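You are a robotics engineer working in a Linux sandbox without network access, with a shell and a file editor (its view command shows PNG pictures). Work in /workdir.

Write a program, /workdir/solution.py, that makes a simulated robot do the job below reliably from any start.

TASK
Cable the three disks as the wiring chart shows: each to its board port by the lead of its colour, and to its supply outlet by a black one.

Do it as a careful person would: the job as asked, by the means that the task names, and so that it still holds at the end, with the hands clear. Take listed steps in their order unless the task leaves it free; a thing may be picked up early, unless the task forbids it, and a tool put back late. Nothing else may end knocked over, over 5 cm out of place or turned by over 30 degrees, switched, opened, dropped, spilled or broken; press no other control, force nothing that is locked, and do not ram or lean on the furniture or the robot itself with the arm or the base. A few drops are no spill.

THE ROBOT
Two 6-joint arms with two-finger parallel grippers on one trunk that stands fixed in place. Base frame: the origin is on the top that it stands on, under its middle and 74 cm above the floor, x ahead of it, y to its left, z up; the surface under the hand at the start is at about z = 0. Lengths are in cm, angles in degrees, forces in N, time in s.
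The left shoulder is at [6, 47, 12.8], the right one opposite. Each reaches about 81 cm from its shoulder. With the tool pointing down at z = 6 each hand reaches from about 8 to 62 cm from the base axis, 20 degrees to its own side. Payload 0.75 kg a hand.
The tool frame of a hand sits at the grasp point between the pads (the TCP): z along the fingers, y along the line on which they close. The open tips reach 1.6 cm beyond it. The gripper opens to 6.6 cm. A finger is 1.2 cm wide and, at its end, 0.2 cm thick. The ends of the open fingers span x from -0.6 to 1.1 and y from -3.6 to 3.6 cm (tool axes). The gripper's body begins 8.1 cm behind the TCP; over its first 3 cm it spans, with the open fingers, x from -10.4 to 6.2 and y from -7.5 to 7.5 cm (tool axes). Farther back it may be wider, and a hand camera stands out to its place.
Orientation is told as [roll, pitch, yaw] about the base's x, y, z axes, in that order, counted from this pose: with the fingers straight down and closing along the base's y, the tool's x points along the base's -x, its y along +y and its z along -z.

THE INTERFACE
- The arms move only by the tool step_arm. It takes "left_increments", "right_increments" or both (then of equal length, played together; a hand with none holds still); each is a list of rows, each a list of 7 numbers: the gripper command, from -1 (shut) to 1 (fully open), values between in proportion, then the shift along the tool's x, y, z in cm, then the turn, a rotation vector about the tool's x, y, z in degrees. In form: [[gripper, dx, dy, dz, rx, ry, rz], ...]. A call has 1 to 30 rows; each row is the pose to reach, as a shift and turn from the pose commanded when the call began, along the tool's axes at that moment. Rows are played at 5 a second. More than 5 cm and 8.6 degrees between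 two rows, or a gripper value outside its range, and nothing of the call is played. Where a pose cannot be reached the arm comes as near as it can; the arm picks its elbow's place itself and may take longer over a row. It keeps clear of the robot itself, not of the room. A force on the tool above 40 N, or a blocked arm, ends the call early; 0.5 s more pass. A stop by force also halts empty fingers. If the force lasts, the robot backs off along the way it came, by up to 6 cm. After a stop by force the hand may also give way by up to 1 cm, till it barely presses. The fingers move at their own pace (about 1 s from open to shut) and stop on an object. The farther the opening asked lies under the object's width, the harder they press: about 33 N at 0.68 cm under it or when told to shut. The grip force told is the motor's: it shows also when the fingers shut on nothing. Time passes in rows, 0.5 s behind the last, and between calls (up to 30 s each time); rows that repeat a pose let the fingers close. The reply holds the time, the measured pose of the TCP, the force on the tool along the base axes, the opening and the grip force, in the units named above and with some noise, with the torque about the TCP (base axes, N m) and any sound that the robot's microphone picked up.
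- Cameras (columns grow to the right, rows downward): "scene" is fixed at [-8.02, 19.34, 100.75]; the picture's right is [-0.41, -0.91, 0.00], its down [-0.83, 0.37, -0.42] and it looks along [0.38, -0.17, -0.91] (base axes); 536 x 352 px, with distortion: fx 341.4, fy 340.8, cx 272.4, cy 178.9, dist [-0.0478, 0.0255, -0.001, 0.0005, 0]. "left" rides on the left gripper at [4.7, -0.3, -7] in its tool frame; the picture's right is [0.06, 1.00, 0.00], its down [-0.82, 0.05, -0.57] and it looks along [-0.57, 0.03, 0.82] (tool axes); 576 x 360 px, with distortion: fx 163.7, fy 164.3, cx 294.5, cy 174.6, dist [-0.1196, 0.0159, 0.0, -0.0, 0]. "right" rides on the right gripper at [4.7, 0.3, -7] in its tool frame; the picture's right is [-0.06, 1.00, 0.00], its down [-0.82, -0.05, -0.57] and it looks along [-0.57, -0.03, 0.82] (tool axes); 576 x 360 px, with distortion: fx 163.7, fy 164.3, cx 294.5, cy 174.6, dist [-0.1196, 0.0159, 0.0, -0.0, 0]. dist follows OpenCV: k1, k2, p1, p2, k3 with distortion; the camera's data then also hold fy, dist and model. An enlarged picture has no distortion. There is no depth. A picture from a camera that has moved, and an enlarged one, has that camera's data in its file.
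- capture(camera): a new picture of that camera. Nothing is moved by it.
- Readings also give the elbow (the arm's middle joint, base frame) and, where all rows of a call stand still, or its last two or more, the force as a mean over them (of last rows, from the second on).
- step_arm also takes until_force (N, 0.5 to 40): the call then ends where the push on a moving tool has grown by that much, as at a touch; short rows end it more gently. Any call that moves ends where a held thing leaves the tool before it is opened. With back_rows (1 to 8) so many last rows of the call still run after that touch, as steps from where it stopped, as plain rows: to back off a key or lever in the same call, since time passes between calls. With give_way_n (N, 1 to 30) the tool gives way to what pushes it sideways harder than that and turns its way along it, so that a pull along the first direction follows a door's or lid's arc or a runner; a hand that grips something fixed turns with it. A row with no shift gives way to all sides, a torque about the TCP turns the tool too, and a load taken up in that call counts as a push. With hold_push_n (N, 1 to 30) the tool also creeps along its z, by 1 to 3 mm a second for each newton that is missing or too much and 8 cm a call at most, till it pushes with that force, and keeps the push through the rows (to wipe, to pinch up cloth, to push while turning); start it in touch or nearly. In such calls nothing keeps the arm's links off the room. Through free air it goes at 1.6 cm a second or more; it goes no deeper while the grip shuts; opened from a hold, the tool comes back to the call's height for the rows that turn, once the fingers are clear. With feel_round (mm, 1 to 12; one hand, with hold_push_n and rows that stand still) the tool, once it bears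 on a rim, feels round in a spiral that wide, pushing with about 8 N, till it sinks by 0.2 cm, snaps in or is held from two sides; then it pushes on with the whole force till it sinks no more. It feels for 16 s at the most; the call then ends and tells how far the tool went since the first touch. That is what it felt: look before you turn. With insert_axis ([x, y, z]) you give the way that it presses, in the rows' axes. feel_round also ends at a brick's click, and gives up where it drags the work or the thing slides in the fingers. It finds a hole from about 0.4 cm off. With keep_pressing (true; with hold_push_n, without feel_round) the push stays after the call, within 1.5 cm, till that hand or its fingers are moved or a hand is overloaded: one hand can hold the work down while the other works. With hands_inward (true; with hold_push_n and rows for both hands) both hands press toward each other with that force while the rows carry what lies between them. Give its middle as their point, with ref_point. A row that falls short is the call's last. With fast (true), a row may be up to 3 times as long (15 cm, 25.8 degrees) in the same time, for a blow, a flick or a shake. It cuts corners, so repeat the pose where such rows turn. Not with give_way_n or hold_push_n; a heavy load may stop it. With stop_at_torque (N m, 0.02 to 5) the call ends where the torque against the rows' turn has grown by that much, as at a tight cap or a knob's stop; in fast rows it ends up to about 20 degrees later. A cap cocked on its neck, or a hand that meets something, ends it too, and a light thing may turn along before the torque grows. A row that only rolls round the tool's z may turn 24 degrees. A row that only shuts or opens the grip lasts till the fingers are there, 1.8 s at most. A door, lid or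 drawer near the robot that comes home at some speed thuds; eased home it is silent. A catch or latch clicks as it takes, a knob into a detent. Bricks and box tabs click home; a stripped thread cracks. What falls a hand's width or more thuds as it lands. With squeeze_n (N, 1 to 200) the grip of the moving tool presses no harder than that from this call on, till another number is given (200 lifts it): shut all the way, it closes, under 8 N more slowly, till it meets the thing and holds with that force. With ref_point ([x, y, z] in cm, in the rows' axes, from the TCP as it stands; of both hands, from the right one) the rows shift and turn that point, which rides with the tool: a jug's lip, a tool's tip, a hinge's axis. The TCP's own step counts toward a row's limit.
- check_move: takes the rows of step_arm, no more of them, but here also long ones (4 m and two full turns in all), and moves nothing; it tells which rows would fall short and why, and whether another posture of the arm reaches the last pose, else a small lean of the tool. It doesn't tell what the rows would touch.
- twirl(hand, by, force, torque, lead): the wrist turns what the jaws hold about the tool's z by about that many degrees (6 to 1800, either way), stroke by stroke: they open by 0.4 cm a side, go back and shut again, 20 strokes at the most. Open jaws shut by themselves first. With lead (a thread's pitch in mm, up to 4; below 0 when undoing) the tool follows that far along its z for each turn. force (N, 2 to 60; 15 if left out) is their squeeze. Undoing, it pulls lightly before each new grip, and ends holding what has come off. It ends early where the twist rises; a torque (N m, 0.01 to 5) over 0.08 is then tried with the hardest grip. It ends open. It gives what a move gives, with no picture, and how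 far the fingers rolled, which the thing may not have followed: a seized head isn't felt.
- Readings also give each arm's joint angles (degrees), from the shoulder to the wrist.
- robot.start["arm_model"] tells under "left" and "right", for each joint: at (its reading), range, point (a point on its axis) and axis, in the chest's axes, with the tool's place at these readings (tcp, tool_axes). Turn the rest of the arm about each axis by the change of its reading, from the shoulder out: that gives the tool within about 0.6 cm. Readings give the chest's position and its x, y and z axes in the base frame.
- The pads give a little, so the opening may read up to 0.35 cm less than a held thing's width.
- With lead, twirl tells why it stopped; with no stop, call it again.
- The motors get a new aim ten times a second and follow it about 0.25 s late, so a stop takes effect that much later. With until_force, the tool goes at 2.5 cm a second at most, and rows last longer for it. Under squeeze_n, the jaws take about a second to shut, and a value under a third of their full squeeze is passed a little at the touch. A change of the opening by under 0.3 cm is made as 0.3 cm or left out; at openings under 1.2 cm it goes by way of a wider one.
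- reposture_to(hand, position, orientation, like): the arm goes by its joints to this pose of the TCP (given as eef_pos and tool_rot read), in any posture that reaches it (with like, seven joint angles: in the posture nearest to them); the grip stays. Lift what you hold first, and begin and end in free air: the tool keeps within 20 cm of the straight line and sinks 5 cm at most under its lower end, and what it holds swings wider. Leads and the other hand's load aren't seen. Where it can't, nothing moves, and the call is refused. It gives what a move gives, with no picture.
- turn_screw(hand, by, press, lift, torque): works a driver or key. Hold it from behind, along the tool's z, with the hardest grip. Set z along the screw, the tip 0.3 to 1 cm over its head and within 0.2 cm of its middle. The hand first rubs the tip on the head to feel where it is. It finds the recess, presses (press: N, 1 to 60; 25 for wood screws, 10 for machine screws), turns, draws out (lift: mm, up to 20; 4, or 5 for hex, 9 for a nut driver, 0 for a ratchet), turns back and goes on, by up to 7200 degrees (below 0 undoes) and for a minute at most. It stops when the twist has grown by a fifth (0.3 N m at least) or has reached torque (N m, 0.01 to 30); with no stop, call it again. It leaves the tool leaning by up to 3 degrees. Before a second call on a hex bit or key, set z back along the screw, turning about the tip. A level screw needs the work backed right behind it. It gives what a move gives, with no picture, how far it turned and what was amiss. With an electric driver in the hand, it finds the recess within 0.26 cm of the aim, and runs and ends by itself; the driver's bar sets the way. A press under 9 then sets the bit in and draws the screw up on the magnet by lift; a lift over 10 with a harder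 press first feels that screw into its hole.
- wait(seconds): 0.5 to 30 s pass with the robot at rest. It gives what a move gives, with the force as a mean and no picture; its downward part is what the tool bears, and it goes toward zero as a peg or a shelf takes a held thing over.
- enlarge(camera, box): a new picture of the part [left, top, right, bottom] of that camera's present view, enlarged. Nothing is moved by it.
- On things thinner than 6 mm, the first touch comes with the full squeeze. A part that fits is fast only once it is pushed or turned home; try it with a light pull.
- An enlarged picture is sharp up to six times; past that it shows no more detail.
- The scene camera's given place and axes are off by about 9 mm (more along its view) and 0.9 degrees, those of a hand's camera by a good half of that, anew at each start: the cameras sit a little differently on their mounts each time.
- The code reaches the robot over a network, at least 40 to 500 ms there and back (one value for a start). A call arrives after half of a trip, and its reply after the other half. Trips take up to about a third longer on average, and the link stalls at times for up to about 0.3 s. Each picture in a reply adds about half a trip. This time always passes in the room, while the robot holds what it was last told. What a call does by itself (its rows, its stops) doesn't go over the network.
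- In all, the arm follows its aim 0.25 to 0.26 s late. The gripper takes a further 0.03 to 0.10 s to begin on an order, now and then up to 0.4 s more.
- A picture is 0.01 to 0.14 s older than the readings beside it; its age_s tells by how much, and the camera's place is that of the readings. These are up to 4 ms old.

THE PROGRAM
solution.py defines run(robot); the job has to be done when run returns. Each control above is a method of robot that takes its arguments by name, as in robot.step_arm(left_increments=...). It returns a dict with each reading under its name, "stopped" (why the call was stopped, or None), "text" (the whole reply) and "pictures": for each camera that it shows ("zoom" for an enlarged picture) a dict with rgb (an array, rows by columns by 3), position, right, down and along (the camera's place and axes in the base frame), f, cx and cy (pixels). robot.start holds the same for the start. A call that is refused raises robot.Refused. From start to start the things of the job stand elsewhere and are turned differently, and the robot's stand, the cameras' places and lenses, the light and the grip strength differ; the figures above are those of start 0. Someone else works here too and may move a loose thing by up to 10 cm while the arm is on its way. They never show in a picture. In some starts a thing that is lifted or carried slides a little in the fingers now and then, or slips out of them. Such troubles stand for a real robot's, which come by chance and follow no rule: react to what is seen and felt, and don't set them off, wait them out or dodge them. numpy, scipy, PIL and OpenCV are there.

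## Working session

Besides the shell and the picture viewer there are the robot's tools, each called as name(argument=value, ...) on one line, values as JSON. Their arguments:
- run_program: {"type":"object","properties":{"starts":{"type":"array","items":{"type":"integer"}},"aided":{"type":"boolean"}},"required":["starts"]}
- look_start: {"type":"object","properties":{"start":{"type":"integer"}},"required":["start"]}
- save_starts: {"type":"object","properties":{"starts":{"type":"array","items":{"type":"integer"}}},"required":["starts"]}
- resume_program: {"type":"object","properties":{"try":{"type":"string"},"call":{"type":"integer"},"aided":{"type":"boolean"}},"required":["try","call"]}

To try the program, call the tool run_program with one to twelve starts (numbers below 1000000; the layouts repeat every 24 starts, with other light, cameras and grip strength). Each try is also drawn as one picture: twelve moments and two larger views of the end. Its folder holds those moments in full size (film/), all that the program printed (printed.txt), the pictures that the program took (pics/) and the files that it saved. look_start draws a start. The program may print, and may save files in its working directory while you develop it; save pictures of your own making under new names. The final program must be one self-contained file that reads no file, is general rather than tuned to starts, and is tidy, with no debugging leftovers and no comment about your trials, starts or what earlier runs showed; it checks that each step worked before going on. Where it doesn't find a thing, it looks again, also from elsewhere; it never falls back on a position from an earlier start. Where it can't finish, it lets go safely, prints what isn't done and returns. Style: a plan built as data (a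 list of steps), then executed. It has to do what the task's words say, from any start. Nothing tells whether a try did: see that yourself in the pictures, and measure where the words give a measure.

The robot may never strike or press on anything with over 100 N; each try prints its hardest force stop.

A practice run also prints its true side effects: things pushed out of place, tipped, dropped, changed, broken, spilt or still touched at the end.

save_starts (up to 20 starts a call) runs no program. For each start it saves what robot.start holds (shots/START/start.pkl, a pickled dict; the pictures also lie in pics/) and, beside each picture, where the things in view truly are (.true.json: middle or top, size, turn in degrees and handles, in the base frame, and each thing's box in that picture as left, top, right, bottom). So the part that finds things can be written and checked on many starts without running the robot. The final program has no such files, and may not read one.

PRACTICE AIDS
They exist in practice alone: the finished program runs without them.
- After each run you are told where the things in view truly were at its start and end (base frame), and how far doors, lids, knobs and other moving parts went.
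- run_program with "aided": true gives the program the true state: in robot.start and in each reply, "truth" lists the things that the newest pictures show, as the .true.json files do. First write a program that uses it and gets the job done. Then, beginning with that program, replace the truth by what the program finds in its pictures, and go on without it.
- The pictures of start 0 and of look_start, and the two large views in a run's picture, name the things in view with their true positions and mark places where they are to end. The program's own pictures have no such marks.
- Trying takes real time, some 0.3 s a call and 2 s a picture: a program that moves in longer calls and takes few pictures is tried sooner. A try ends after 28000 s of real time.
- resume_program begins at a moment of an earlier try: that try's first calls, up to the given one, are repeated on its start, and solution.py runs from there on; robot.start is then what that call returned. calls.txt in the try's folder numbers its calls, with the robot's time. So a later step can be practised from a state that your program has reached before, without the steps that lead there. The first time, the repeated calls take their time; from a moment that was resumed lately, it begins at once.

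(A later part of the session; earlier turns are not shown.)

```bash
cd /workdir && ls && cat build.sh && wc -l src/*
```

```text
__pycache__
armfit.py
ba0.py
ba1.pkl
ba1.py
ba2.pkl
ba2.py
build.sh
cal_all.pkl
dev.py
ff.py
geo.py
lib0.py
mont.py
pics
runs
shots
solution.py
src
start0
t1.py
t2.py
traym.py
v
x1.py
x2.py
x3.py
x4.py
xlib.py
#!/bin/sh
# build.sh [experiment.py]: concatenates the sources (and an experiment that overrides run) to solution.py
cd /workdir; cat src/[a-y]_*.py "$@" > solution.py; python3 -m py_compile solution.py
  158 src/a_geometry.py
  184 src/b_picture.py
   90 src/c_tray.py
  144 src/d_plug.py
  182 src/e_arm.py
  110 src/f_room.py
  113 src/g_body.py
   75 src/h_survey.py
 1056 total
```

```bash
cd /workdir && cat src/a_geometry.py src/b_picture.py
```

```text
"""Cable three disks to their board ports and supply outlets, as the wiring chart shows.

Lengths are in cm, angles in radians unless a name or a comment says otherwise.
Poses are 4 x 4 matrices.
"""
import itertools
import math

import cv2
import numpy as np
from scipy import ndimage
from scipy.optimize import least_squares
from scipy.spatial.transform import Rotation

DEG = math.pi / 180
UP = np.array([0.0, 0.0, 1.0])


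class Trouble(Exception):
    """A step did not work."""


# ---------------------------------------------------------------- geometry

def unit(v):
    v = np.asarray(v, float)
    return v / np.linalg.norm(v)


def pose(position=(0, 0, 0), rotation=None):
    T = np.eye(4)
    T[:3, 3] = position
    if rotation is not None:
        T[:3, :3] = rotation
    return T


def inverse(T):
    return pose(-T[:3, :3].T @ T[:3, 3], T[:3, :3].T)


def apply(T, points):
    return np.asarray(points, float) @ T[:3, :3].T + T[:3, 3]


def shifted(T, shift):
    return pose(T[:3, 3] + shift, T[:3, :3])


def rot_in_plane(a, i, j):
    R = np.zeros(np.shape(a) + (3, 3))
    R[..., i, i] = R[..., j, j] = np.cos(a)
    R[..., j, i], R[..., i, j], R[..., 3 - i - j, 3 - i - j] = np.sin(a), -np.sin(a), 1.0
    return R


def rot_y(a):
    return rot_in_plane(a, 2, 0)


def rot_z(a):
    return rot_in_plane(a, 0, 1)


def pointing(azimuth, pitch):
    """Axes whose z points down, swung up by pitch toward the azimuth, with y level."""
    return rot_z(azimuth) @ rot_y(math.pi - pitch)


def rot(vector):
    return cv2.Rodrigues(np.asarray(vector, float))[0]


def rotvec(R):
    return Rotation.from_matrix(R).as_rotvec()


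def axes(z, y):
    """The rotation with this z axis whose y axis is nearest to y."""
    z = unit(z)
    y = unit(np.asarray(y, float) - z * np.dot(y, z))
    return np.column_stack([np.cross(y, z), y, z])


def heading(a):
    return np.array([math.cos(a), math.sin(a), 0.0])


def yaw_of(T):
    return math.atan2(T[1, 0], T[0, 0])


def wrap(a, period=2 * math.pi):
    return (a + period / 2) % period - period / 2


def difference(A, B):
    """Shift and turn from A to B, along A's axes."""
    D = inverse(A) @ B
    return np.r_[D[:3, 3], rotvec(D[:3, :3])]


def motion(d):
    return pose(d[:3], rot(d[3:]))


def between(A, B, t):
    return A @ motion(difference(A, B) * t)


def gap(A, B):
    """Distance and angle between two poses."""
    d = difference(A, B)
    return np.linalg.norm(d[:3]), np.linalg.norm(d[3:])


# ---------------------------------------------------------------- kinematics

UPPER_ARM, FOREARM, HAND, CRANK = math.hypot(30, 6), 30.0, 20.0, math.atan2(6, 30)
JOINT_LOW = np.array([-175, -104, 2, -175, -105, -175]) * DEG
JOINT_HIGH = np.array([175, 70, 178, 175, 126, 175]) * DEG


class Chain:
    """The six joints of one arm. sign is 1 for the right arm and -1 for its mirror image."""

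    def __init__(self, shoulder, sign):
        self.shoulder, self.sign = np.asarray(shoulder, float), sign

    def links(self, q):
        """Elbow, wrist, TCP and tool axes for one set of joint angles or for rows of them."""
        q = np.transpose(q)
        swing = rot_z(self.sign * q[0])
        elbow = self.shoulder + (swing @ rot_y(q[1] + CRANK))[..., 2] * UPPER_ARM
        forearm = swing @ rot_y(q[1] + q[2])
        wrist = elbow + forearm[..., 2] * FOREARM
        R = forearm @ rot_z(self.sign * q[3]) @ rot_y(q[4]) @ rot_z(self.sign * q[5])
        return elbow, wrist, wrist + R[..., 2] * HAND, R

    def tool(self, q):
        return pose(*self.links(q)[2:])

    def solve(self, T):
        """The two sets of joint angles that give the tool this pose, or none."""
        d = T[:3, 3] - T[:3, 2] * HAND - self.shoulder
        c = (d @ d - UPPER_ARM ** 2 - FOREARM ** 2) / (2 * UPPER_ARM * FOREARM)
        if abs(c) > 1:
            return []
        bend, swing = math.acos(c), math.atan2(d[1], d[0])
        lean = math.atan2(math.hypot(d[0], d[1]), d[2]) - math.atan2(
            FOREARM * math.sin(bend), UPPER_ARM + FOREARM * c)
        M = (rot_z(swing) @ rot_y(lean + bend)).T @ T[:3, :3]
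        return [np.array([self.sign * swing, lean - CRANK, bend + CRANK,
                          self.sign * math.atan2(k * M[1, 2], k * M[0, 2]),
                          k * math.acos(min(1.0, max(-1.0, M[2, 2]))),
                          self.sign * math.atan2(k * M[2, 1], -k * M[2, 0])]) for k in (1, -1)]


# ---------------------------------------------------------------- pictures and edge models

class Picture:
    """An undistorted picture. camera is the pose of the axes right, down and along."""

    def __init__(self, data, camera):
        self.rgb, self.camera = data["rgb"], camera
        self.f, self.centre = data["f"], np.array([data["cx"], data["cy"]])
        self.size = np.array(self.rgb.shape[1::-1])
        self.root = np.sqrt(self.rgb.astype(np.float32))
        self.soft = cv2.GaussianBlur(self.root, (0, 0), 0.8)
        self.covered = np.zeros(self.rgb.shape[:2], np.uint8)

    def pixels(self, local):
        """Where points given in the camera's axes show."""
        return local[..., :2] / np.maximum(local[..., 2:], 1e-3) * self.f + self.centre

    def project(self, points):
        return self.pixels(apply(inverse(self.camera), points))

    def rays(self, pixels):
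        xy = (np.asarray(pixels, float) - self.centre) / self.f
        return np.concatenate([xy, np.ones_like(xy[..., :1])], -1) @ self.camera[:3, :3].T

    def on_level(self, pixels, z):
        rays, eye = self.rays(pixels), self.camera[:3, 3]
        return eye + rays * (z - eye[2]) / np.minimum(rays[..., 2:], -1e-6)

    def shows(self, pixels, border=3):
        inside = ((pixels > border) & (pixels < self.size - 1 - border)).all(-1)
        u, v = np.moveaxis(np.clip(pixels, 0, self.size - 1).astype(int), -1, 0)
        return inside & (self.covered[v, u] == 0)

    def flat(self, image, plane, size, step):
        """The image as it lies on the xy plane of a pose, with that pose's origin in the middle."""
        x, y = ((np.arange(n) - (n - 1) / 2) * step for n in size)
        grid = np.stack(np.broadcast_arrays(x[None], y[:, None], 0.0), -1)
        pixels = self.project(apply(plane, grid))
        return sample(image, pixels), self.shows(pixels, 0)


def sample(image, pixels):
    u = np.clip(pixels, -1, 2000).astype(np.float32)
    return cv2.remap(image, u[..., 0], u[..., 1], cv2.INTER_LINEAR,
                     borderMode=cv2.BORDER_REPLICATE)


def box_edges(box):
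    x, y, z = box[:2], box[2:4], box[4:]
    return ([((x[0], b, c), (x[1], b, c)) for b in y for c in z]
            + [((a, y[0], c), (a, y[1], c)) for a in x for c in z]
            + [((a, b, z[0]), (a, b, z[1])) for a in x for b in y])


def outline(corners):
    return list(zip(corners, corners[1:] + corners[:1]))


def hidden_by(boxes, eye, points, shrink=0.03):
    """Which points lie behind one of the boxes (x0, x1, y0, y1, z0, z1), seen from eye."""
    boxes = np.asarray(boxes, float).reshape(-1, 6)
    d = (points - eye)[:, None]
    d = np.where(np.abs(d) < 1e-9, 1e-9, d)
    t0, t1 = (boxes[:, 0::2] + shrink - eye) / d, (boxes[:, 1::2] - shrink - eye) / d
    enter, leave = np.minimum(t0, t1).max(2), np.maximum(t0, t1).min(2)
    return ((enter < leave) & (enter < 1) & (leave > 0)).any(1)


class Shape:
    """Straight edges and the boxes that hide them. An edge may name a point on its brighter side."""

    def __init__(self):
        self.edges, self.bright, self.boxes = [], [], []

    def add(self, edges, bright=None):
        self.edges += edges
        self.bright += [(math.nan,) * 3 if bright is None else bright] * len(edges)

    def add_label(self, corners):
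        self.add(outline(corners), tuple(np.mean(corners, 0)))

    def add_box(self, box):
        self.boxes.append(box)
        self.add(box_edges(box))

    def marks(self, picture, place, spacing=7):
        """Points along the edges that show with the shape at place (camera's axes): each one's
        position in the shape, pixel, normal, whether that points to the brighter side, and edge."""
        edges = np.array(self.edges, float)
        ends = apply(place, edges)
        lengths = np.linalg.norm(ends[:, 1] - ends[:, 0], axis=1)
        depth = np.maximum(ends[..., 2].mean(1), 3.0)
        counts = np.clip(lengths * picture.f / depth / spacing, 2, 40).astype(int)
        index = np.repeat(np.arange(len(edges)), counts)
        t = np.concatenate([(np.arange(n) + 1) / (n + 1) for n in counts])[:, None]
        along = (edges[:, 1] - edges[:, 0])[index]
        points = edges[index, 0] + t * along
        local = apply(place, points)
        pixels = picture.pixels(local)
        tangent = picture.pixels(apply(place, points + 0.001 * along)) - pixels
        stretch = np.linalg.norm(tangent, axis=1) + 1e-12
        normals = tangent[:, ::-1] * (-1, 1) / stretch[:, None]
        keep = (local[:, 2] > 1.5) & picture.shows(pixels) & (stretch * 1000 > counts[index])
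        keep[keep] = ~hidden_by(self.boxes, inverse(place)[:3, 3], points[keep])
        bright = np.array(self.bright, float)[index]
        known = ~np.isnan(bright[:, 0])
        inward = picture.pixels(apply(place, points + 0.01 * np.nan_to_num(bright - points))) - pixels
        normals[(inward * normals).sum(1) < 0] *= -1
        return points[keep], pixels[keep], normals[keep], known[keep], index[keep]


def steps_across(picture, pixels, normals, known, reach):
    """The strength of the picture's step at offsets along each normal."""
    offsets = np.arange(-reach - 1, reach + 1.01, 0.5)
    line = pixels[:, None] + offsets[:, None] * normals[:, None]
    along = (normals[:, ::-1] * (-1, 1))[:, None]
    profile = sum(sample(picture.soft, line + k * along) for k in (-2, 0, 2)) / 3
    slope = profile[:, 2:] - profile[:, :-2]
    strength = np.where(known[:, None], slope.sum(2) / 1.73, np.linalg.norm(slope, axis=2))
    return offsets[1:-1], strength


def nearest_steps(offsets, strength, reach):
    """Offset and strength of the best step in each row, preferring near ones."""
    inner = strength[:, 1:-1]
    peaks = np.where((inner >= strength[:, 2:]) & (inner > strength[:, :-2]), inner, 0)
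    best = (peaks * np.exp(-0.85 * (offsets[1:-1] / reach) ** 2)).argmax(1)
    rows = np.arange(len(best))
    a, b, c = (strength[rows, best + k] for k in range(3))
    fine = np.clip(0.25 * (a - c) / np.minimum(a - 2 * b + c, -1e-6), -0.5, 0.5)
    return offsets[best + 1] + fine, peaks[rows, best]


def fit_shape(shape, views, guess, spread, reaches, weak=0.3):
    """Fit a shape's pose to its edges in views, a list of (picture, pose of its camera).

    spread holds the expected errors of the guess along and about the shape's axes. Returns the
    pose and the share of edge points that lie on a step."""
    T, share = guess, 0.0
    stiffness = np.diag(1 / np.square(spread))
    for reach in reaches:
        found = []
        for picture, camera in views:
            points, pixels, normals, known, _ = shape.marks(picture, inverse(camera) @ T)
            if len(points):
                offset, strength = nearest_steps(*steps_across(picture, pixels, normals, known, reach), reach)
                weight = np.clip(strength - weak, 0, 1) * np.where(known, 1.0, 0.5)
                found.append((picture, inverse(camera), points, pixels + offset[:, None] * normals, normals, weight))
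        if not found:
            return guess, 0.0
        scale = max(0.3 * reach, 0.7)
        for _ in range(4):
            H, g, hits = stiffness.copy(), stiffness @ difference(T, guess), []
            for picture, view, points, seen, normals, weight in found:
                place = view @ T
                local = apply(place, points)
                error = ((seen - picture.pixels(local)) * normals).sum(1)
                slope = np.c_[normals, -(normals * local[:, :2]).sum(1) / local[:, 2]]
                slope = slope * (picture.f / local[:, 2:]) @ place[:3, :3]
                J = np.c_[slope, np.cross(points, slope)]
                w = weight / (1 + (error / scale) ** 2) / (2.5 * scale) ** 2
                H += J.T @ (J * w[:, None])
                g += J.T @ (w * error)
                hits.append((np.abs(error) < 1.0) & (weight > 0))
            T = T @ motion(np.linalg.solve(H, g))
        share = float(np.concatenate(hits).mean())
    return T, share


def best_slide(shape, picture, place, reach):
    """The slide of the shape's image, in pixels, that lays its edges best on the picture's."""
    _, pixels, normals, known, _ = shape.marks(picture, place, 10)
    if not len(pixels):
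        return np.zeros(2), 0.0
    step = max(1, round(reach / 16))
    grey = cv2.GaussianBlur(picture.root.mean(2), (0, 0), 0.5 + 0.6 * step)
    slopes = np.dstack([cv2.Sobel(grey, cv2.CV_32F, *order) for order in ((1, 0), (0, 1))]) * step / 4
    k = np.arange(-reach, reach + 1, step, dtype=float)
    slides = np.stack(np.meshgrid(k, k), -1).reshape(-1, 2)
    across = np.einsum("psk,pk->ps", sample(slopes, pixels[:, None] + slides), normals)
    score = np.where(known[:, None], np.clip(across, -2, 2), np.minimum(np.abs(across), 1)).mean(0)
    return slides[score.argmax()], float(score.max())
```

```bash
cd /workdir && cat src/c_tray.py src/d_plug.py
```

```text
# ---------------------------------------------------------------- the tray

# Tray frame: origin on the table under the row of board ports, x toward the disks, y to the left.
PLATE = (-11.06, 11.83, -16.47, 16.47, 0.0, 0.86)
BOARD = (-10.38, 3.58, 0.72, 15.70, 1.63, 1.79)
SUPPLY = (-10.35, -0.44, -15.67, -2.23, 0.86, 7.10)
HEAT_SINK = (-9.39, -5.8, 9.07, 13.0, 1.79, 3.24)
PORT_Y = (12.7, 8.2, 3.7)
OUTLET_Y = (-4.51, -9.01, -13.51)
DISK_Y = (10.5, 0.0, -10.5)
DISK_X, DISK_TOP = 8.89, 11.15


def level_rectangle(x0, x1, y0, y1, z):
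    return [(x0, y0, z), (x0, y1, z), (x1, y1, z), (x1, y0, z)]


def tray_shape():
    shape = Shape()
    for box in (PLATE, BOARD, SUPPLY):
        shape.add_box(box)
    shape.boxes.append(HEAT_SINK)
    for y in PORT_Y:
        shape.add_label(level_rectangle(-3.51, -1.27, y - 1.12, y + 1.12, BOARD[5]))
        shape.add_box((-0.43, 0.43, y - 0.9, y + 0.9, BOARD[5], 2.65))
    for y in OUTLET_Y:
        shape.add_label(level_rectangle(-5.41, -3.37, y - 1.01, y + 1.01, SUPPLY[5]))
        shape.boxes.append((-2.63, -1.47, y - 0.9, y + 0.9, SUPPLY[5], 7.96))
    for y in DISK_Y:
        shape.add_label([(8.41, y + side * 3.02, z) for side, z in ((-1, 3.14), (1, 3.14), (1, 10.71), (-1, 10.71))])
        shape.add_box((8.42, 9.36, y - 3.5, y + 3.5, 2.72, DISK_TOP))
        shape.add_box((8.13, 9.65, y - 3.8, y + 3.8, PLATE[5], 2.72))
        shape.add_box((8.46, 9.32, y + 0.9, y + 2.7, DISK_TOP, 11.99))
        shape.boxes.append((8.46, 9.32, y - 2.75, y - 0.05, DISK_TOP, 11.99))
    return shape


TRAY = tray_shape()


def tray_features(picture):
    """Brightness and greenness, each of about unit contrast."""
    red, green, blue = np.moveaxis(picture.soft, 2, 0)
    return np.dstack([picture.soft.mean(2) / 6, (green - np.maximum(red, blue * 0.95)) / 2.0])


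def top_template(box, labels, green, step):
    """How the top of the board or the supply looks from above, and the labels' places in it."""
    middle = np.array([box[0] + box[1], box[2] + box[3]]) / 2
    x, y = (middle[k] + np.arange(-n, n + 1) * step for k, n in enumerate(
        (round((box[1] - box[0] + 1.6) / 2 / step), round((box[3] - box[2] + 1.6) / 2 / step))))
    x, y = np.meshgrid(x, y)
    inside = (x > box[0]) & (x < box[1]) & (y > box[2]) & (y < box[3])
    template = np.dstack([np.where(inside, 0.0, 0.5), np.where(inside, green, 0.0)])
    for lx, ly in labels:
        template[(np.abs(x - lx) < 1.05) & (np.abs(y - ly) < 1.05)] = (1.2, 0.0)
    return template.astype(np.float32), middle


def find_tray(picture, middle):
    """The tray's pose from a picture that shows the board and the supply, and the fit's share."""
    step, size = 0.33, (130, 200)
    parts = [(BOARD, [(-2.4, y) for y in PORT_Y], 1.0), (SUPPLY, [(-4.4, y) for y in OUTLET_Y], 0.0)]
    templates = [top_template(*part, step) for part in parts]
    features, best = tray_features(picture), (-1.0,)
    for yaw in np.arange(-36, 37, 4) * DEG:
        maps = []
        for (box, _, _), (template, offset) in zip(parts, templates):
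            plane = pose((*middle, box[5]), rot_z(yaw)) @ pose((*offset, 0))
            flat, _ = picture.flat(features, plane, np.add(size, template.shape[1::-1]) - 1, step)
            flat += np.random.default_rng(0).normal(0, 0.03, flat.shape).astype(np.float32)
            maps.append(cv2.matchTemplate(flat, template, cv2.TM_CCOEFF_NORMED))
        total = maps[0] + cv2.dilate(maps[1], np.ones((11, 11), np.uint8))
        row, column = np.unravel_index(total.argmax(), total.shape)
        if total[row, column] > best[0]:
            near = np.full_like(total, -1)
            window = np.s_[max(row - 5, 0):row + 6, max(column - 5, 0):column + 6]
            near[window] = maps[1][window]
            cells = [(column, row), np.unravel_index(near.argmax(), near.shape)[::-1]]
            best = (total[row, column], [pose((*middle, 0), rot_z(yaw)) @ pose(
                (*((np.array(cell) - (np.array(size) - 1) / 2) * step), 0)) for cell in cells])
    points = [[(*label, box[5]) for label in labels] for box, labels, _ in parts]
    seen = picture.project(np.concatenate([apply(T, p) for T, p in zip(best[1], points)]))
    points, guess = np.concatenate(points), best[1][0]
    spread = np.array([2, 2, 1.5, 3 * DEG, 3 * DEG, 4 * DEG])
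    d = least_squares(lambda d: np.r_[(picture.project(apply(guess @ motion(d), points)) - seen).ravel() / 2,
                                      d / spread], np.zeros(6)).x
    return fit_shape(TRAY, [(picture, picture.camera)], guess @ motion(d), spread, (7, 6, 5, 4, 3, 2, 2))


# ---------------------------------------------------------------- plugs

NOSE, LENGTH = 0.8, 3.0
# Colours as the logarithms of red over green and of green over blue.
HUES = {"table": (0.23, 0.40), "black": (0.02, 0.05), "red": (0.85, 0.17),
        "yellow": (0.19, 1.05), "blue": (-0.55, -0.44)}


def frustum(z0, x0, y0, z1, x1, y1):
    return np.array([(i * x, j * y, z) for z, x, y in ((z0, x0, y0), (z1, x1, y1)) for i in (-1, 1) for j in (-1, 1)])


class Plug:
    """A kind of plug. Its frame lies at the tip of the nose, z pointing on, y along the width."""

    def __init__(self, name, thickness, width, nose=(0.27, 0.07), taper=(0.05, 0.05), radius=0.08, length=LENGTH, front=NOSE):
        self.name, self.thickness, self.width, self.radius = name, thickness, width, radius
        x, y = thickness / 2 - radius, width / 2 - radius
        self.body = frustum(radius - length, x, y, -front - radius, x, y)
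        nx, ny = nose[0], width / 2 - nose[1]
        self.nose = frustum(-front, nx, ny, 0, nx - taper[0], ny - taper[1])
        self.tail = frustum(-length - 1.0, 0.2, 0.2, -length, 0.3, 0.3)
        self.boxes = [(-x - radius, x + radius, -y - radius, y + radius, -length, -front),
                      (taper[0] - nx, nx - taper[0], taper[1] - ny, ny - taper[1], -front - 0.1, 0),
                      (-0.35, 0.35, -0.4, 0.4, -length - 1.5, 0.1 - length)]

    def marks(self, picture, place, spacing=5):
        """As Shape.marks, for the outlines of the body and the nose."""
        shape, eye = Shape(), inverse(place)[:3, 3]
        shape.boxes = self.boxes
        for corners, radius in ((self.body, self.radius), (self.nose, 0.0)):
            hull = cv2.convexHull(picture.pixels(apply(place, corners)).astype(np.float32), returnPoints=False)
            for a, b in outline(list(corners[hull[:, 0]])):
                normal = unit(np.cross(a - eye, b - eye))
                normal *= radius * np.sign(normal @ (a - corners.mean(0)))
                if radius or max(a[2], b[2]) > -0.1:
                    shape.add([(a + normal, b + normal)])
        return shape.marks(picture, place, spacing)

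    def drawn(self, R, step, half):
        """Body with tail, nose, and a ring round both, seen along z with the plug turned by R."""
        layers = []
        for parts in ((self.body, self.tail), (self.nose,)):
            layer = np.zeros((2 * half + 1,) * 2, np.uint8)
            for corners in parts:
                pixels = ((corners + (0, 0, LENGTH / 2)) @ R.T)[:, :2] / step + half
                cv2.fillConvexPoly(layer, cv2.convexHull((pixels * 16).round().astype(np.int32)), 1, shift=4)
            layers.append(layer)
        both = layers[0] | layers[1]
        ring = cv2.dilate(both, disc(0.5 / step)) - cv2.dilate(both, disc(0.1 / step))
        return [np.float32(layer / max(layer.sum(), 1)) for layer in (layers[0], both - layers[0], ring)]


DATA, WIDE, THICK = Plug("data", 0.8, 1.6), Plug("wide", 0.8, 2.5), Plug("thick", 1.1, 1.6, (0.42, 0.1))
MIDDLE = pose((0, 0, -LENGTH / 2))


def disc(radius):
    return cv2.getStructuringElement(cv2.MORPH_ELLIPSE, (2 * round(radius) + 1,) * 2)


def kinds_of(colour):
    return (WIDE, THICK) if colour == "black" else (DATA,)


def colour_masks(picture):
    """For each colour of a lead, and for the table, which pixels have it."""
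    light = np.log(picture.soft ** 2 + 4)
    hue = light[..., :2] - light[..., 1:]
    wood = np.linalg.norm(hue - HUES["table"], axis=2) < 0.16
    level = 110.0
    if wood.mean() > 0.05:
        hue -= np.clip(np.median(hue[wood], axis=0) - HUES["table"], -0.1, 0.1)
        level = np.median(picture.rgb[wood])
    label = np.argmin([np.linalg.norm(hue - value, axis=2) for value in HUES.values()], axis=0)
    masks = {name: label == k for k, name in enumerate(HUES)}
    dark = picture.rgb.max(2) < 0.4 * level
    masks["black"] = (masks["black"] & (picture.rgb.min(2) < 1.15 * level)) | (masks["table"] & dark)
    return {name: mask.astype(np.float32) for name, mask in masks.items()}


def match_plug(picture, masks, colour, centre, choices, reach):
    """The best of choices, pairs of a kind and a rotation, for a plug with its middle near centre.

    Returns a score of up to 1, the kind and the pose."""
    step, half = 0.08, 36
    plane = pose(centre, axes(centre - picture.camera[:3, 3], picture.camera[:3, 1]))
    size = (2 * (half + round(reach / step)) + 1,) * 2
    (own, shown), (dark, _) = (picture.flat(masks[name], plane, size, step) for name in (colour, "black"))
    own, dark = (np.where(shown, layer, 0.3).astype(np.float32) for layer in (own, dark))
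    best = (-1.0, None, None)
    for kind, R in choices:
        body, nose, ring = kind.drawn(plane[:3, :3].T @ R, step, half)
        score = (cv2.matchTemplate(own, 0.7 * body - ring, cv2.TM_CCORR)
                 + cv2.matchTemplate(dark, 0.3 * nose, cv2.TM_CCORR))
        _, value, _, cell = cv2.minMaxLoc(score)
        if value > best[0]:
            middle = apply(plane, (*(np.array(cell) - (len(score) - 1) / 2) * step, 0))
            best = (value, kind, pose(middle, R) @ inverse(MIDDLE))
    return best


def fit_plug(kind, pictures, guess, spread, error=0.25):
    """Fit a plug that is within about error of guess to its outline in pictures."""
    last = pictures[-1]
    reach = np.clip(error * last.f / np.linalg.norm(guess[:3, 3] - last.camera[:3, 3]), 3, 24)
    reaches = np.geomspace(reach, max(2.0, reach / 6), 6).round().astype(int)
    return fit_shape(kind, [(picture, picture.camera) for picture in pictures], guess, np.array(spread), reaches)


def lying(azimuth):
    """The axes of a plug that lies flat with its nose toward azimuth."""
    return pointing(azimuth + math.pi, -90 * DEG)


LYING_SPREAD = (0.15, 0.5, 0.5, 10 * DEG, 2 * DEG, 2 * DEG)


def plugs_on_table(picture, colours, centre, size, free):
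    """The plugs in a window on the table, as (score, colour, kind, pose), the best first.

    free tells which points may hold one."""
    step, masks, eye = 0.1, colour_masks(picture), picture.camera[:3, 3]
    plane, cells, found = pose((*centre[:2], 0.5)), (np.array(size) / step).astype(int), []
    for colour in colours:
        flat, shown = picture.flat(masks[colour], plane, cells, step)
        depth = ndimage.distance_transform_edt(cv2.morphologyEx(
            ((flat > 0.5) & shown).astype(np.uint8), cv2.MORPH_CLOSE, disc(1))) * step
        depth = cv2.GaussianBlur(depth, (0, 0), 2.0)
        peaks = (depth > 0.4) & (depth < 1.6) & (depth >= cv2.dilate(depth, disc(14)))
        for row, column in np.argwhere(peaks):
            point = apply(plane, (*((column, row) - (cells - 1) / 2) * step, 0))
            if not free(point):
                continue
            choices = [(kind, lying(azimuth * DEG)) for kind in kinds_of(colour) for azimuth in range(0, 360, 10)]
            score, kind, place = match_plug(picture, masks, colour, point, choices, 0.9)
            if score > 0.5:
                ray = apply(place, MIDDLE[:3, 3]) - eye
                place = shifted(place, ray * ((kind.thickness / 2 - eye[2]) / ray[2] - 1))
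                place, share = fit_plug(kind, [picture], place, LYING_SPREAD)
                found.append((score * share, colour, kind, place))
    return sorted(found, key=lambda plug: -plug[0])
```

```bash
cd /workdir && cat src/e_arm.py src/f_room.py
```

```text
# ---------------------------------------------------------------- the arms

OPEN, TIP = 6.6, 1.6
FINGERS = pose((0.3, 0, 0.1))  # the hand's frame, on the fingers' middle line, in the tool frame
SIGHT = rot_y(-8 * DEG)[:, 2]  # the camera's line of sight past the fingers, in the tool's axes
# By how much the command must lead a joint that falls or rises, for friction and weight.
LEAD_FALLING = np.array([-0.12, -1.5, -0.6, -0.4, -0.35, -0.1]) * DEG
LEAD_RISING = np.array([0.12, -0.2, -0.2, 0.1, 0.3, 0.1]) * DEG
JOINT_MARGIN = np.array([4, 4, 22, 4, 4, 4]) * DEG


def camera_pose(data):
    return pose(data["position"], Rotation.from_matrix(
        np.column_stack([data["right"], data["down"], data["along"]])).as_matrix())


def finger_corners(opening, side):
    """The corners of a fingertip's outline as its camera sees it, from outside to inside."""
    y = opening / 2
    return [(1.02, side * (y + 1.57), TIP - 3), (0.52, side * y, TIP),
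            (-0.52, side * y, TIP), (-2.0, side * (y + 0.41), TIP - 4)]


def finger_shape(opening):
    shape = Shape()
    for side in (1, -1):
        corners = finger_corners(opening, side)
        for edge, outside in zip(outline(corners), ((3, 0, 5), (0, 0, 5), (-2, 0, 0))):
            shape.add([edge], outside)
    return shape


class Arm:
    """One arm: what it was told, what it reads, and where its fingers and its camera truly are.

    The true joint angles are the readings plus offsets; bend leads from the tool frame that they
    give to the hand's frame at the fingers; mount is the camera's pose in the hand's frame."""

    def __init__(self, side, start):
        self.side, self.lens = side, start["pictures"][side]
        shoulder = np.add(start["chest position"], start["arm_model"][side]["point"][1])
        self.chain = Chain(shoulder, 1 if side == "right" else -1)
        self.offsets, self.bend = np.zeros(6), FINGERS
        self.read(start)
        self.given_mount = inverse(self.reading) @ camera_pose(self.lens)
        self.mount = inverse(FINGERS) @ self.given_mount
        self.opening = OPEN
        self.take_command_from_reading()

    def read(self, reply):
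        def value(name):
            return np.array(reply[f"{self.side}_{name}"], float)

        turn = Rotation.from_euler("xyz", value("tool_rot"), degrees=True).as_matrix()
        self.reading = pose(value("eef_pos"), turn @ pointing(0, 0))
        self.joints = np.delete(value("joint angles"), 2) * DEG
        self.width, self.force = float(value("gripper_width")), value("contact_force")

    def take_command_from_reading(self):
        self.command, self.lead = self.reading, np.zeros(6)
        self.told = min(self.chain.solve(self.reading) or [self.joints],
                        key=lambda q: np.abs(q - self.joints).sum())

    def truly(self, reading, joints):
        """The hand's pose for a reading of the tool's pose and of the joints."""
        return reading @ inverse(self.chain.tool(joints)) @ self.hand_at(joints + self.offsets)

    def hand_at(self, angles):
        return self.chain.tool(angles) @ self.bend

    @property
    def hand(self):
        return self.truly(self.reading, self.joints)

    @property
    def aim(self):
        """The true joint angles that the present command stands for."""
        return self.told + self.offsets

    def postures(self, hand, near=None, slack=1.0):
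        """The joint angles within range that put the hand at this pose, nearest first."""
        near = self.aim if near is None else near
        low, high = JOINT_LOW + JOINT_MARGIN * slack, JOINT_HIGH - 4 * DEG * slack
        found = [q for q in self.chain.solve(hand @ inverse(self.bend))
                 if (q - self.offsets > low).all() and (q - self.offsets < high).all()]
        return sorted(found, key=lambda q: np.abs(q - near).sum())

    def track(self, hands, start=None, slack=1.0):
        """Joint angles along straight lines through these poses, or None if the arm can't follow."""
        path = [self.aim if start is None else start]
        for goal in hands:
            origin = self.hand_at(path[-1])
            distance, angle = gap(origin, goal)
            count = math.ceil(max(distance / 1.5, angle / (5 * DEG), 1))
            for k in range(1, count + 1):
                found = self.postures(between(origin, goal, k / count), path[-1], slack)
                if not found or np.abs(found[0] - path[-1]).max() > 35 * DEG:
                    return None
                path.append(found[0])

    def rows(self, path):
        """Rows of step_arm for a path of true joint angles, and the state after each of them."""
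        told, lead, rows, states = self.told, self.lead, [], []
        for angles in path:
            lead = np.clip(lead + 3 * (angles - self.offsets - told), LEAD_FALLING, LEAD_RISING)
            told = angles - self.offsets
            command = self.chain.tool(told + lead)
            step = difference(self.command, command)
            rows.append([self.opening / OPEN * 2 - 1, *step[:3].tolist(), *(step[3:] / DEG).tolist()])
            states.append((told, lead, command))
        return rows, states

    def watching(self, target, azimuth, pitch, distance):
        """The hand's pose in which its camera looks past the fingers at a target."""
        R = pointing(azimuth, pitch)
        return pose(target - R @ (self.mount[:3, 3] + distance * SIGHT), R)

    def frame(self, points):
        """The box round these points in the camera's own picture."""
        lens = self.lens
        local = apply(inverse(self.hand @ self.mount), points)
        xy = local[:, :2] / np.maximum(local[:, 2:], 1.0)
        r2 = np.minimum((xy ** 2).sum(1, keepdims=True), 6)
        pixels = xy * (1 + lens["dist"][0] * r2 + lens["dist"][1] * r2 ** 2) * lens["f"] + (lens["cx"], lens["cy"])
        size = np.array(lens["rgb"].shape[1::-1], float)
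        low, high = np.clip(pixels.min(0), 0, size), np.clip(pixels.max(0), 0, size)
        half = size * max(((high - low) / size).max(), 1 / 6) / 2
        middle = np.clip((low + high) / 2, half, size - half)
        return np.r_[middle - half, middle + half].tolist()

    def cover_fingers(self, picture):
        for side in (1, -1):
            corners = picture.pixels(apply(inverse(self.mount), finger_corners(self.width, side)))
            inner = corners[3] + unit(corners[3] - corners[2]) * 1500
            polygon = np.vstack([corners[0] + (side * 1500, 0), corners, inner, inner + (side * 1500, 0)])
            polygon = polygon.round().astype(np.int32)
            cv2.fillPoly(picture.covered, [polygon], 1)
            cv2.polylines(picture.covered, [polygon], True, 1, 5)

    def find_mount(self, pictures):
        """Tie the camera to the open fingers, from like pictures of them against unlike grounds."""
        first = pictures[0]
        rgb = np.max([picture.rgb for picture in pictures], axis=0)
        picture = Picture({"rgb": rgb, "f": first.f, "cx": first.centre[0], "cy": first.centre[1]}, self.given_mount)
        shape, best = finger_shape(self.width), (-1.0, None)
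        for depth in np.arange(-2.0, 2.01, 0.2):
            place = pose((0, 0, depth)) @ inverse(self.given_mount) @ FINGERS
            slide, score = best_slide(shape, picture, place, 96)
            if score > best[0]:
                best = (score, shifted(place, (*(slide * apply(place, (0, 0, TIP))[2] / picture.f), 0)))
        spread = np.array([1, 1, 1, 0.02 * DEG, 0.02 * DEG, 0.02 * DEG])
        place, _ = fit_shape(shape, [(picture, np.eye(4))], best[1], spread, (12, 8, 6))
        spread[3:] = 0.4 * DEG
        place, share = fit_shape(shape, [(picture, np.eye(4))], place, spread, (4, 3, 2))
        if share < 0.6:
            raise Trouble(f"the {self.side} camera doesn't show its fingers clearly")
        self.mount = inverse(place)
        return picture


def calibrate(arms, sightings, tray):
    """Fit the arms' offsets and the tray's pose to sightings of the tray; returns that pose.

    A sighting holds the arm, its reading, its joint readings and the tray's pose in its camera."""
    spread = np.r_[[0.6, 0.3, 0.5, 1, 1, 1], [0.15] * 3, [0.3] * 3] * np.r_[[2 * DEG] * 6, [1] * 3, [DEG] * 3]
    middle = pose((0, 0, 4))

    def adopt(x):
        for arm, part in zip(arms, x[4:].reshape(2, 12) * spread):
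            arm.offsets, arm.bend = part[:6], FINGERS @ motion(part[6:])
        return pose((tray[0, 3] + x[0], tray[1, 3] + x[1], x[2]), rot_z(x[3] * DEG + yaw_of(tray)))

    def residuals(x):
        place = adopt(x) @ middle
        errors = np.array([difference(place, arm.truly(reading, joints) @ arm.mount @ seen @ middle)
                           for arm, reading, joints, seen in sightings]) / np.r_[[0.15] * 3, [0.35 * DEG] * 3]
        return np.r_[(errors / (1 + errors ** 2 / 9) ** 0.25).ravel(), x[2] / 0.2, x[4:]]

    return adopt(least_squares(residuals, np.zeros(28), max_nfev=8).x)


# ---------------------------------------------------------------- free space

# Boxes that the arms keep out of: in the tray's frame, and in the base frame while that is unknown.
FIXED = [PLATE[:5] + (BOARD[5],), HEAT_SINK, SUPPLY, (8.1, 9.7, -14.3, 14.3, 0, 12.0),
         (15.5, 60, -21, 21, 0, 14), (20, 60, -21, 21, 0, 24), (25, 60, -21, 21, 0, 36)]
WIRING = [(-6, 12, -16, 16, 0, 19)]
UNKNOWN = [(12, 80, -45, 25, 0, 13), (45, 80, -45, 25, 0, 24), (50, 80, -45, 25, 0, 36)]
POLE = (np.zeros(3), np.array([-25.0, 0, 60]), 4.5)
LEAD_SPAN = 24.0  # the greatest distance between the ends of a lead that leaves it slack


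def hand_spheres(opening):
    """Spheres (x, y, z, radius) in the tool's axes that together stand for the hand."""
    y = opening / 2
    half = [(x, y + out, z, r) for width, out, z, r in (
        (0.4, 0.1, 1.4, 0.2), (0.9, 0.4, -0.2, 0.4), (1.4, 0.8, -2.2, 0.7), (2.0, 1.3, -4.8, 1.0))
        for x in (-width, width)]
    half += [(x, y, z, 0.8) for y in (1.4, 4.2, 6.9) for x, z in ((-1.6, -7.9), (1.6, -7.9), (-2.4, -9.3), (2.4, -9.3))]
    half += [(-10.9, 1.1, -11.0, 1.1), (-7.8, 1.1, -12.2, 1.4), (-10.4, 1.1, -13.4, 1.3), (0, 1, -13, 4), (0, 1, -18, 4)]
    return np.array(half + [(x, -y, z, r) for x, y, z, r in half] + [(5.1, 0, -8.1, 1.1)])


def spheres(arm, angles, opening=None):
    """The centres of the spheres that stand for an arm, for rows of joint angles, and their radii."""
    elbow, wrist, tcp, R = arm.chain.links(angles)
    hand = hand_spheres(max(arm.width, arm.opening) if opening is None else opening)
    t = np.linspace(0.2, 1, 5)[:, None]
    centres = [tcp[:, None] + apply(arm.bend, hand[:, :3]) @ R.transpose(0, 2, 1),
               elbow[:, None] + t * (wrist - elbow)[:, None],
               arm.chain.shoulder + t * (elbow - arm.chain.shoulder)[:, None]]
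    return np.concatenate(centres, 1), np.r_[hand[:, 3], [4.2] * 10]


def box_distances(boxes, points):
    boxes = np.asarray(boxes, float)
    beyond = np.maximum(boxes[:, 0::2] - points[..., None, :], points[..., None, :] - boxes[:, 1::2])
    return (np.linalg.norm(np.maximum(beyond, 0), axis=-1) + np.minimum(beyond.max(-1), 0)).min(-1)


class Room:
    """Tells how far the arms are from the furniture and from each other, and finds ways for them."""

    def __init__(self, arms):
        self.arms, self.tray, self.wired = arms, None, False
        self.random = np.random.default_rng(0)

    def distances(self, points, wiring=False):
        """From points to the nearest fixed thing."""
        foot, top, radius = POLE
        along = np.clip((points - foot) @ unit(top - foot), 0, None)
        pole = np.linalg.norm(points - foot - along[..., None] * unit(top - foot), axis=-1) - radius
        if self.tray is None:
            boxes = box_distances(UNKNOWN, points)
        else:
            boxes = box_distances(FIXED + WIRING * (wiring and self.wired), apply(inverse(self.tray), points))
        return np.minimum(np.minimum(pole, boxes), points[..., 2])

    def clearance(self, paths, wiring=False, alone=False, opening=None):
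        """The least gap at each row of paths, a dict of rows of joint angles for the arms that move."""
        bodies = {arm: spheres(arm, np.atleast_2d(paths[arm]), opening) if arm in paths
                  else spheres(arm, arm.aim[None]) for arm in self.arms}
        gaps = [(self.distances(bodies[arm][0], wiring) - bodies[arm][1]).min(1) for arm in paths]
        if not alone:
            (a, ra), (b, rb) = bodies.values()
            square = (a * a).sum(2)[:, :, None] + (b * b).sum(2)[:, None] - 2 * a @ b.transpose(0, 2, 1)
            gaps.append((np.sqrt(np.maximum(square, 0)) - ra[:, None] - rb).min((1, 2)) - 1.0)
        return np.min(gaps, axis=0)

    def way(self, goals, tether=None):
        """Corners of a free way to goals, a dict of joint angles; None if there is none.

        tether tells, for a dict of paths, how much slack a lead has at each row."""
        arms = list(goals)
        start, end = np.concatenate([arm.aim for arm in arms]), np.concatenate([goals[arm] for arm in arms])
        low, high = (np.concatenate([limit + arm.offsets for arm in arms])
                     for limit in (JOINT_LOW + JOINT_MARGIN, JOINT_HIGH - 4 * DEG))
        weights = np.tile([45, 45, 35, 14, 20, 10], len(arms))

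        def split(rows):
            return dict(zip(arms, np.split(rows, len(arms), axis=1)))

        def room_left(rows):
            paths = split(rows)
            slack = tether(paths) if tether else np.full(len(rows), 9.0)
            return np.array([self.clearance(paths) - 2.5, self.clearance(paths, True, True), slack])

        def length(corners):
            return np.linalg.norm(np.diff(corners, axis=0) * weights, axis=1)

        def free(corners):
            marks = np.r_[0, np.cumsum(length(corners))]
            for spacing in (12.0, 1.5):
                at = np.linspace(0, marks[-1], int(marks[-1] / spacing) + 3)[1:-1]
                rows = np.column_stack([np.interp(at, marks, column) for column in corners.T])
                needed = np.minimum(np.minimum(ends[:, :1] + at * 0.08, ends[:, 1:] + (marks[-1] - at) * 0.08) - 0.3, 0)
                if (room_left(rows) < needed).any():
                    return False
            return True

        ends = room_left(np.array([start, end]))
        for spread, count in ((0, 0), (6, 1), (12, 1), (20, 1), (10, 2), (20, 2), (30, 3)):
            shares = np.sort(self.random.uniform(0, 1, (120 if count else 1, count, 1)), axis=1)
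            vias = start + shares * (end - start)
            vias = np.clip(vias + self.random.normal(0, spread, vias.shape) / weights, low, high)
            for corners in sorted((np.vstack([start, via, end]) for via in vias), key=lambda c: length(c).sum()):
                if free(corners):
                    return split(corners)
        return None
```

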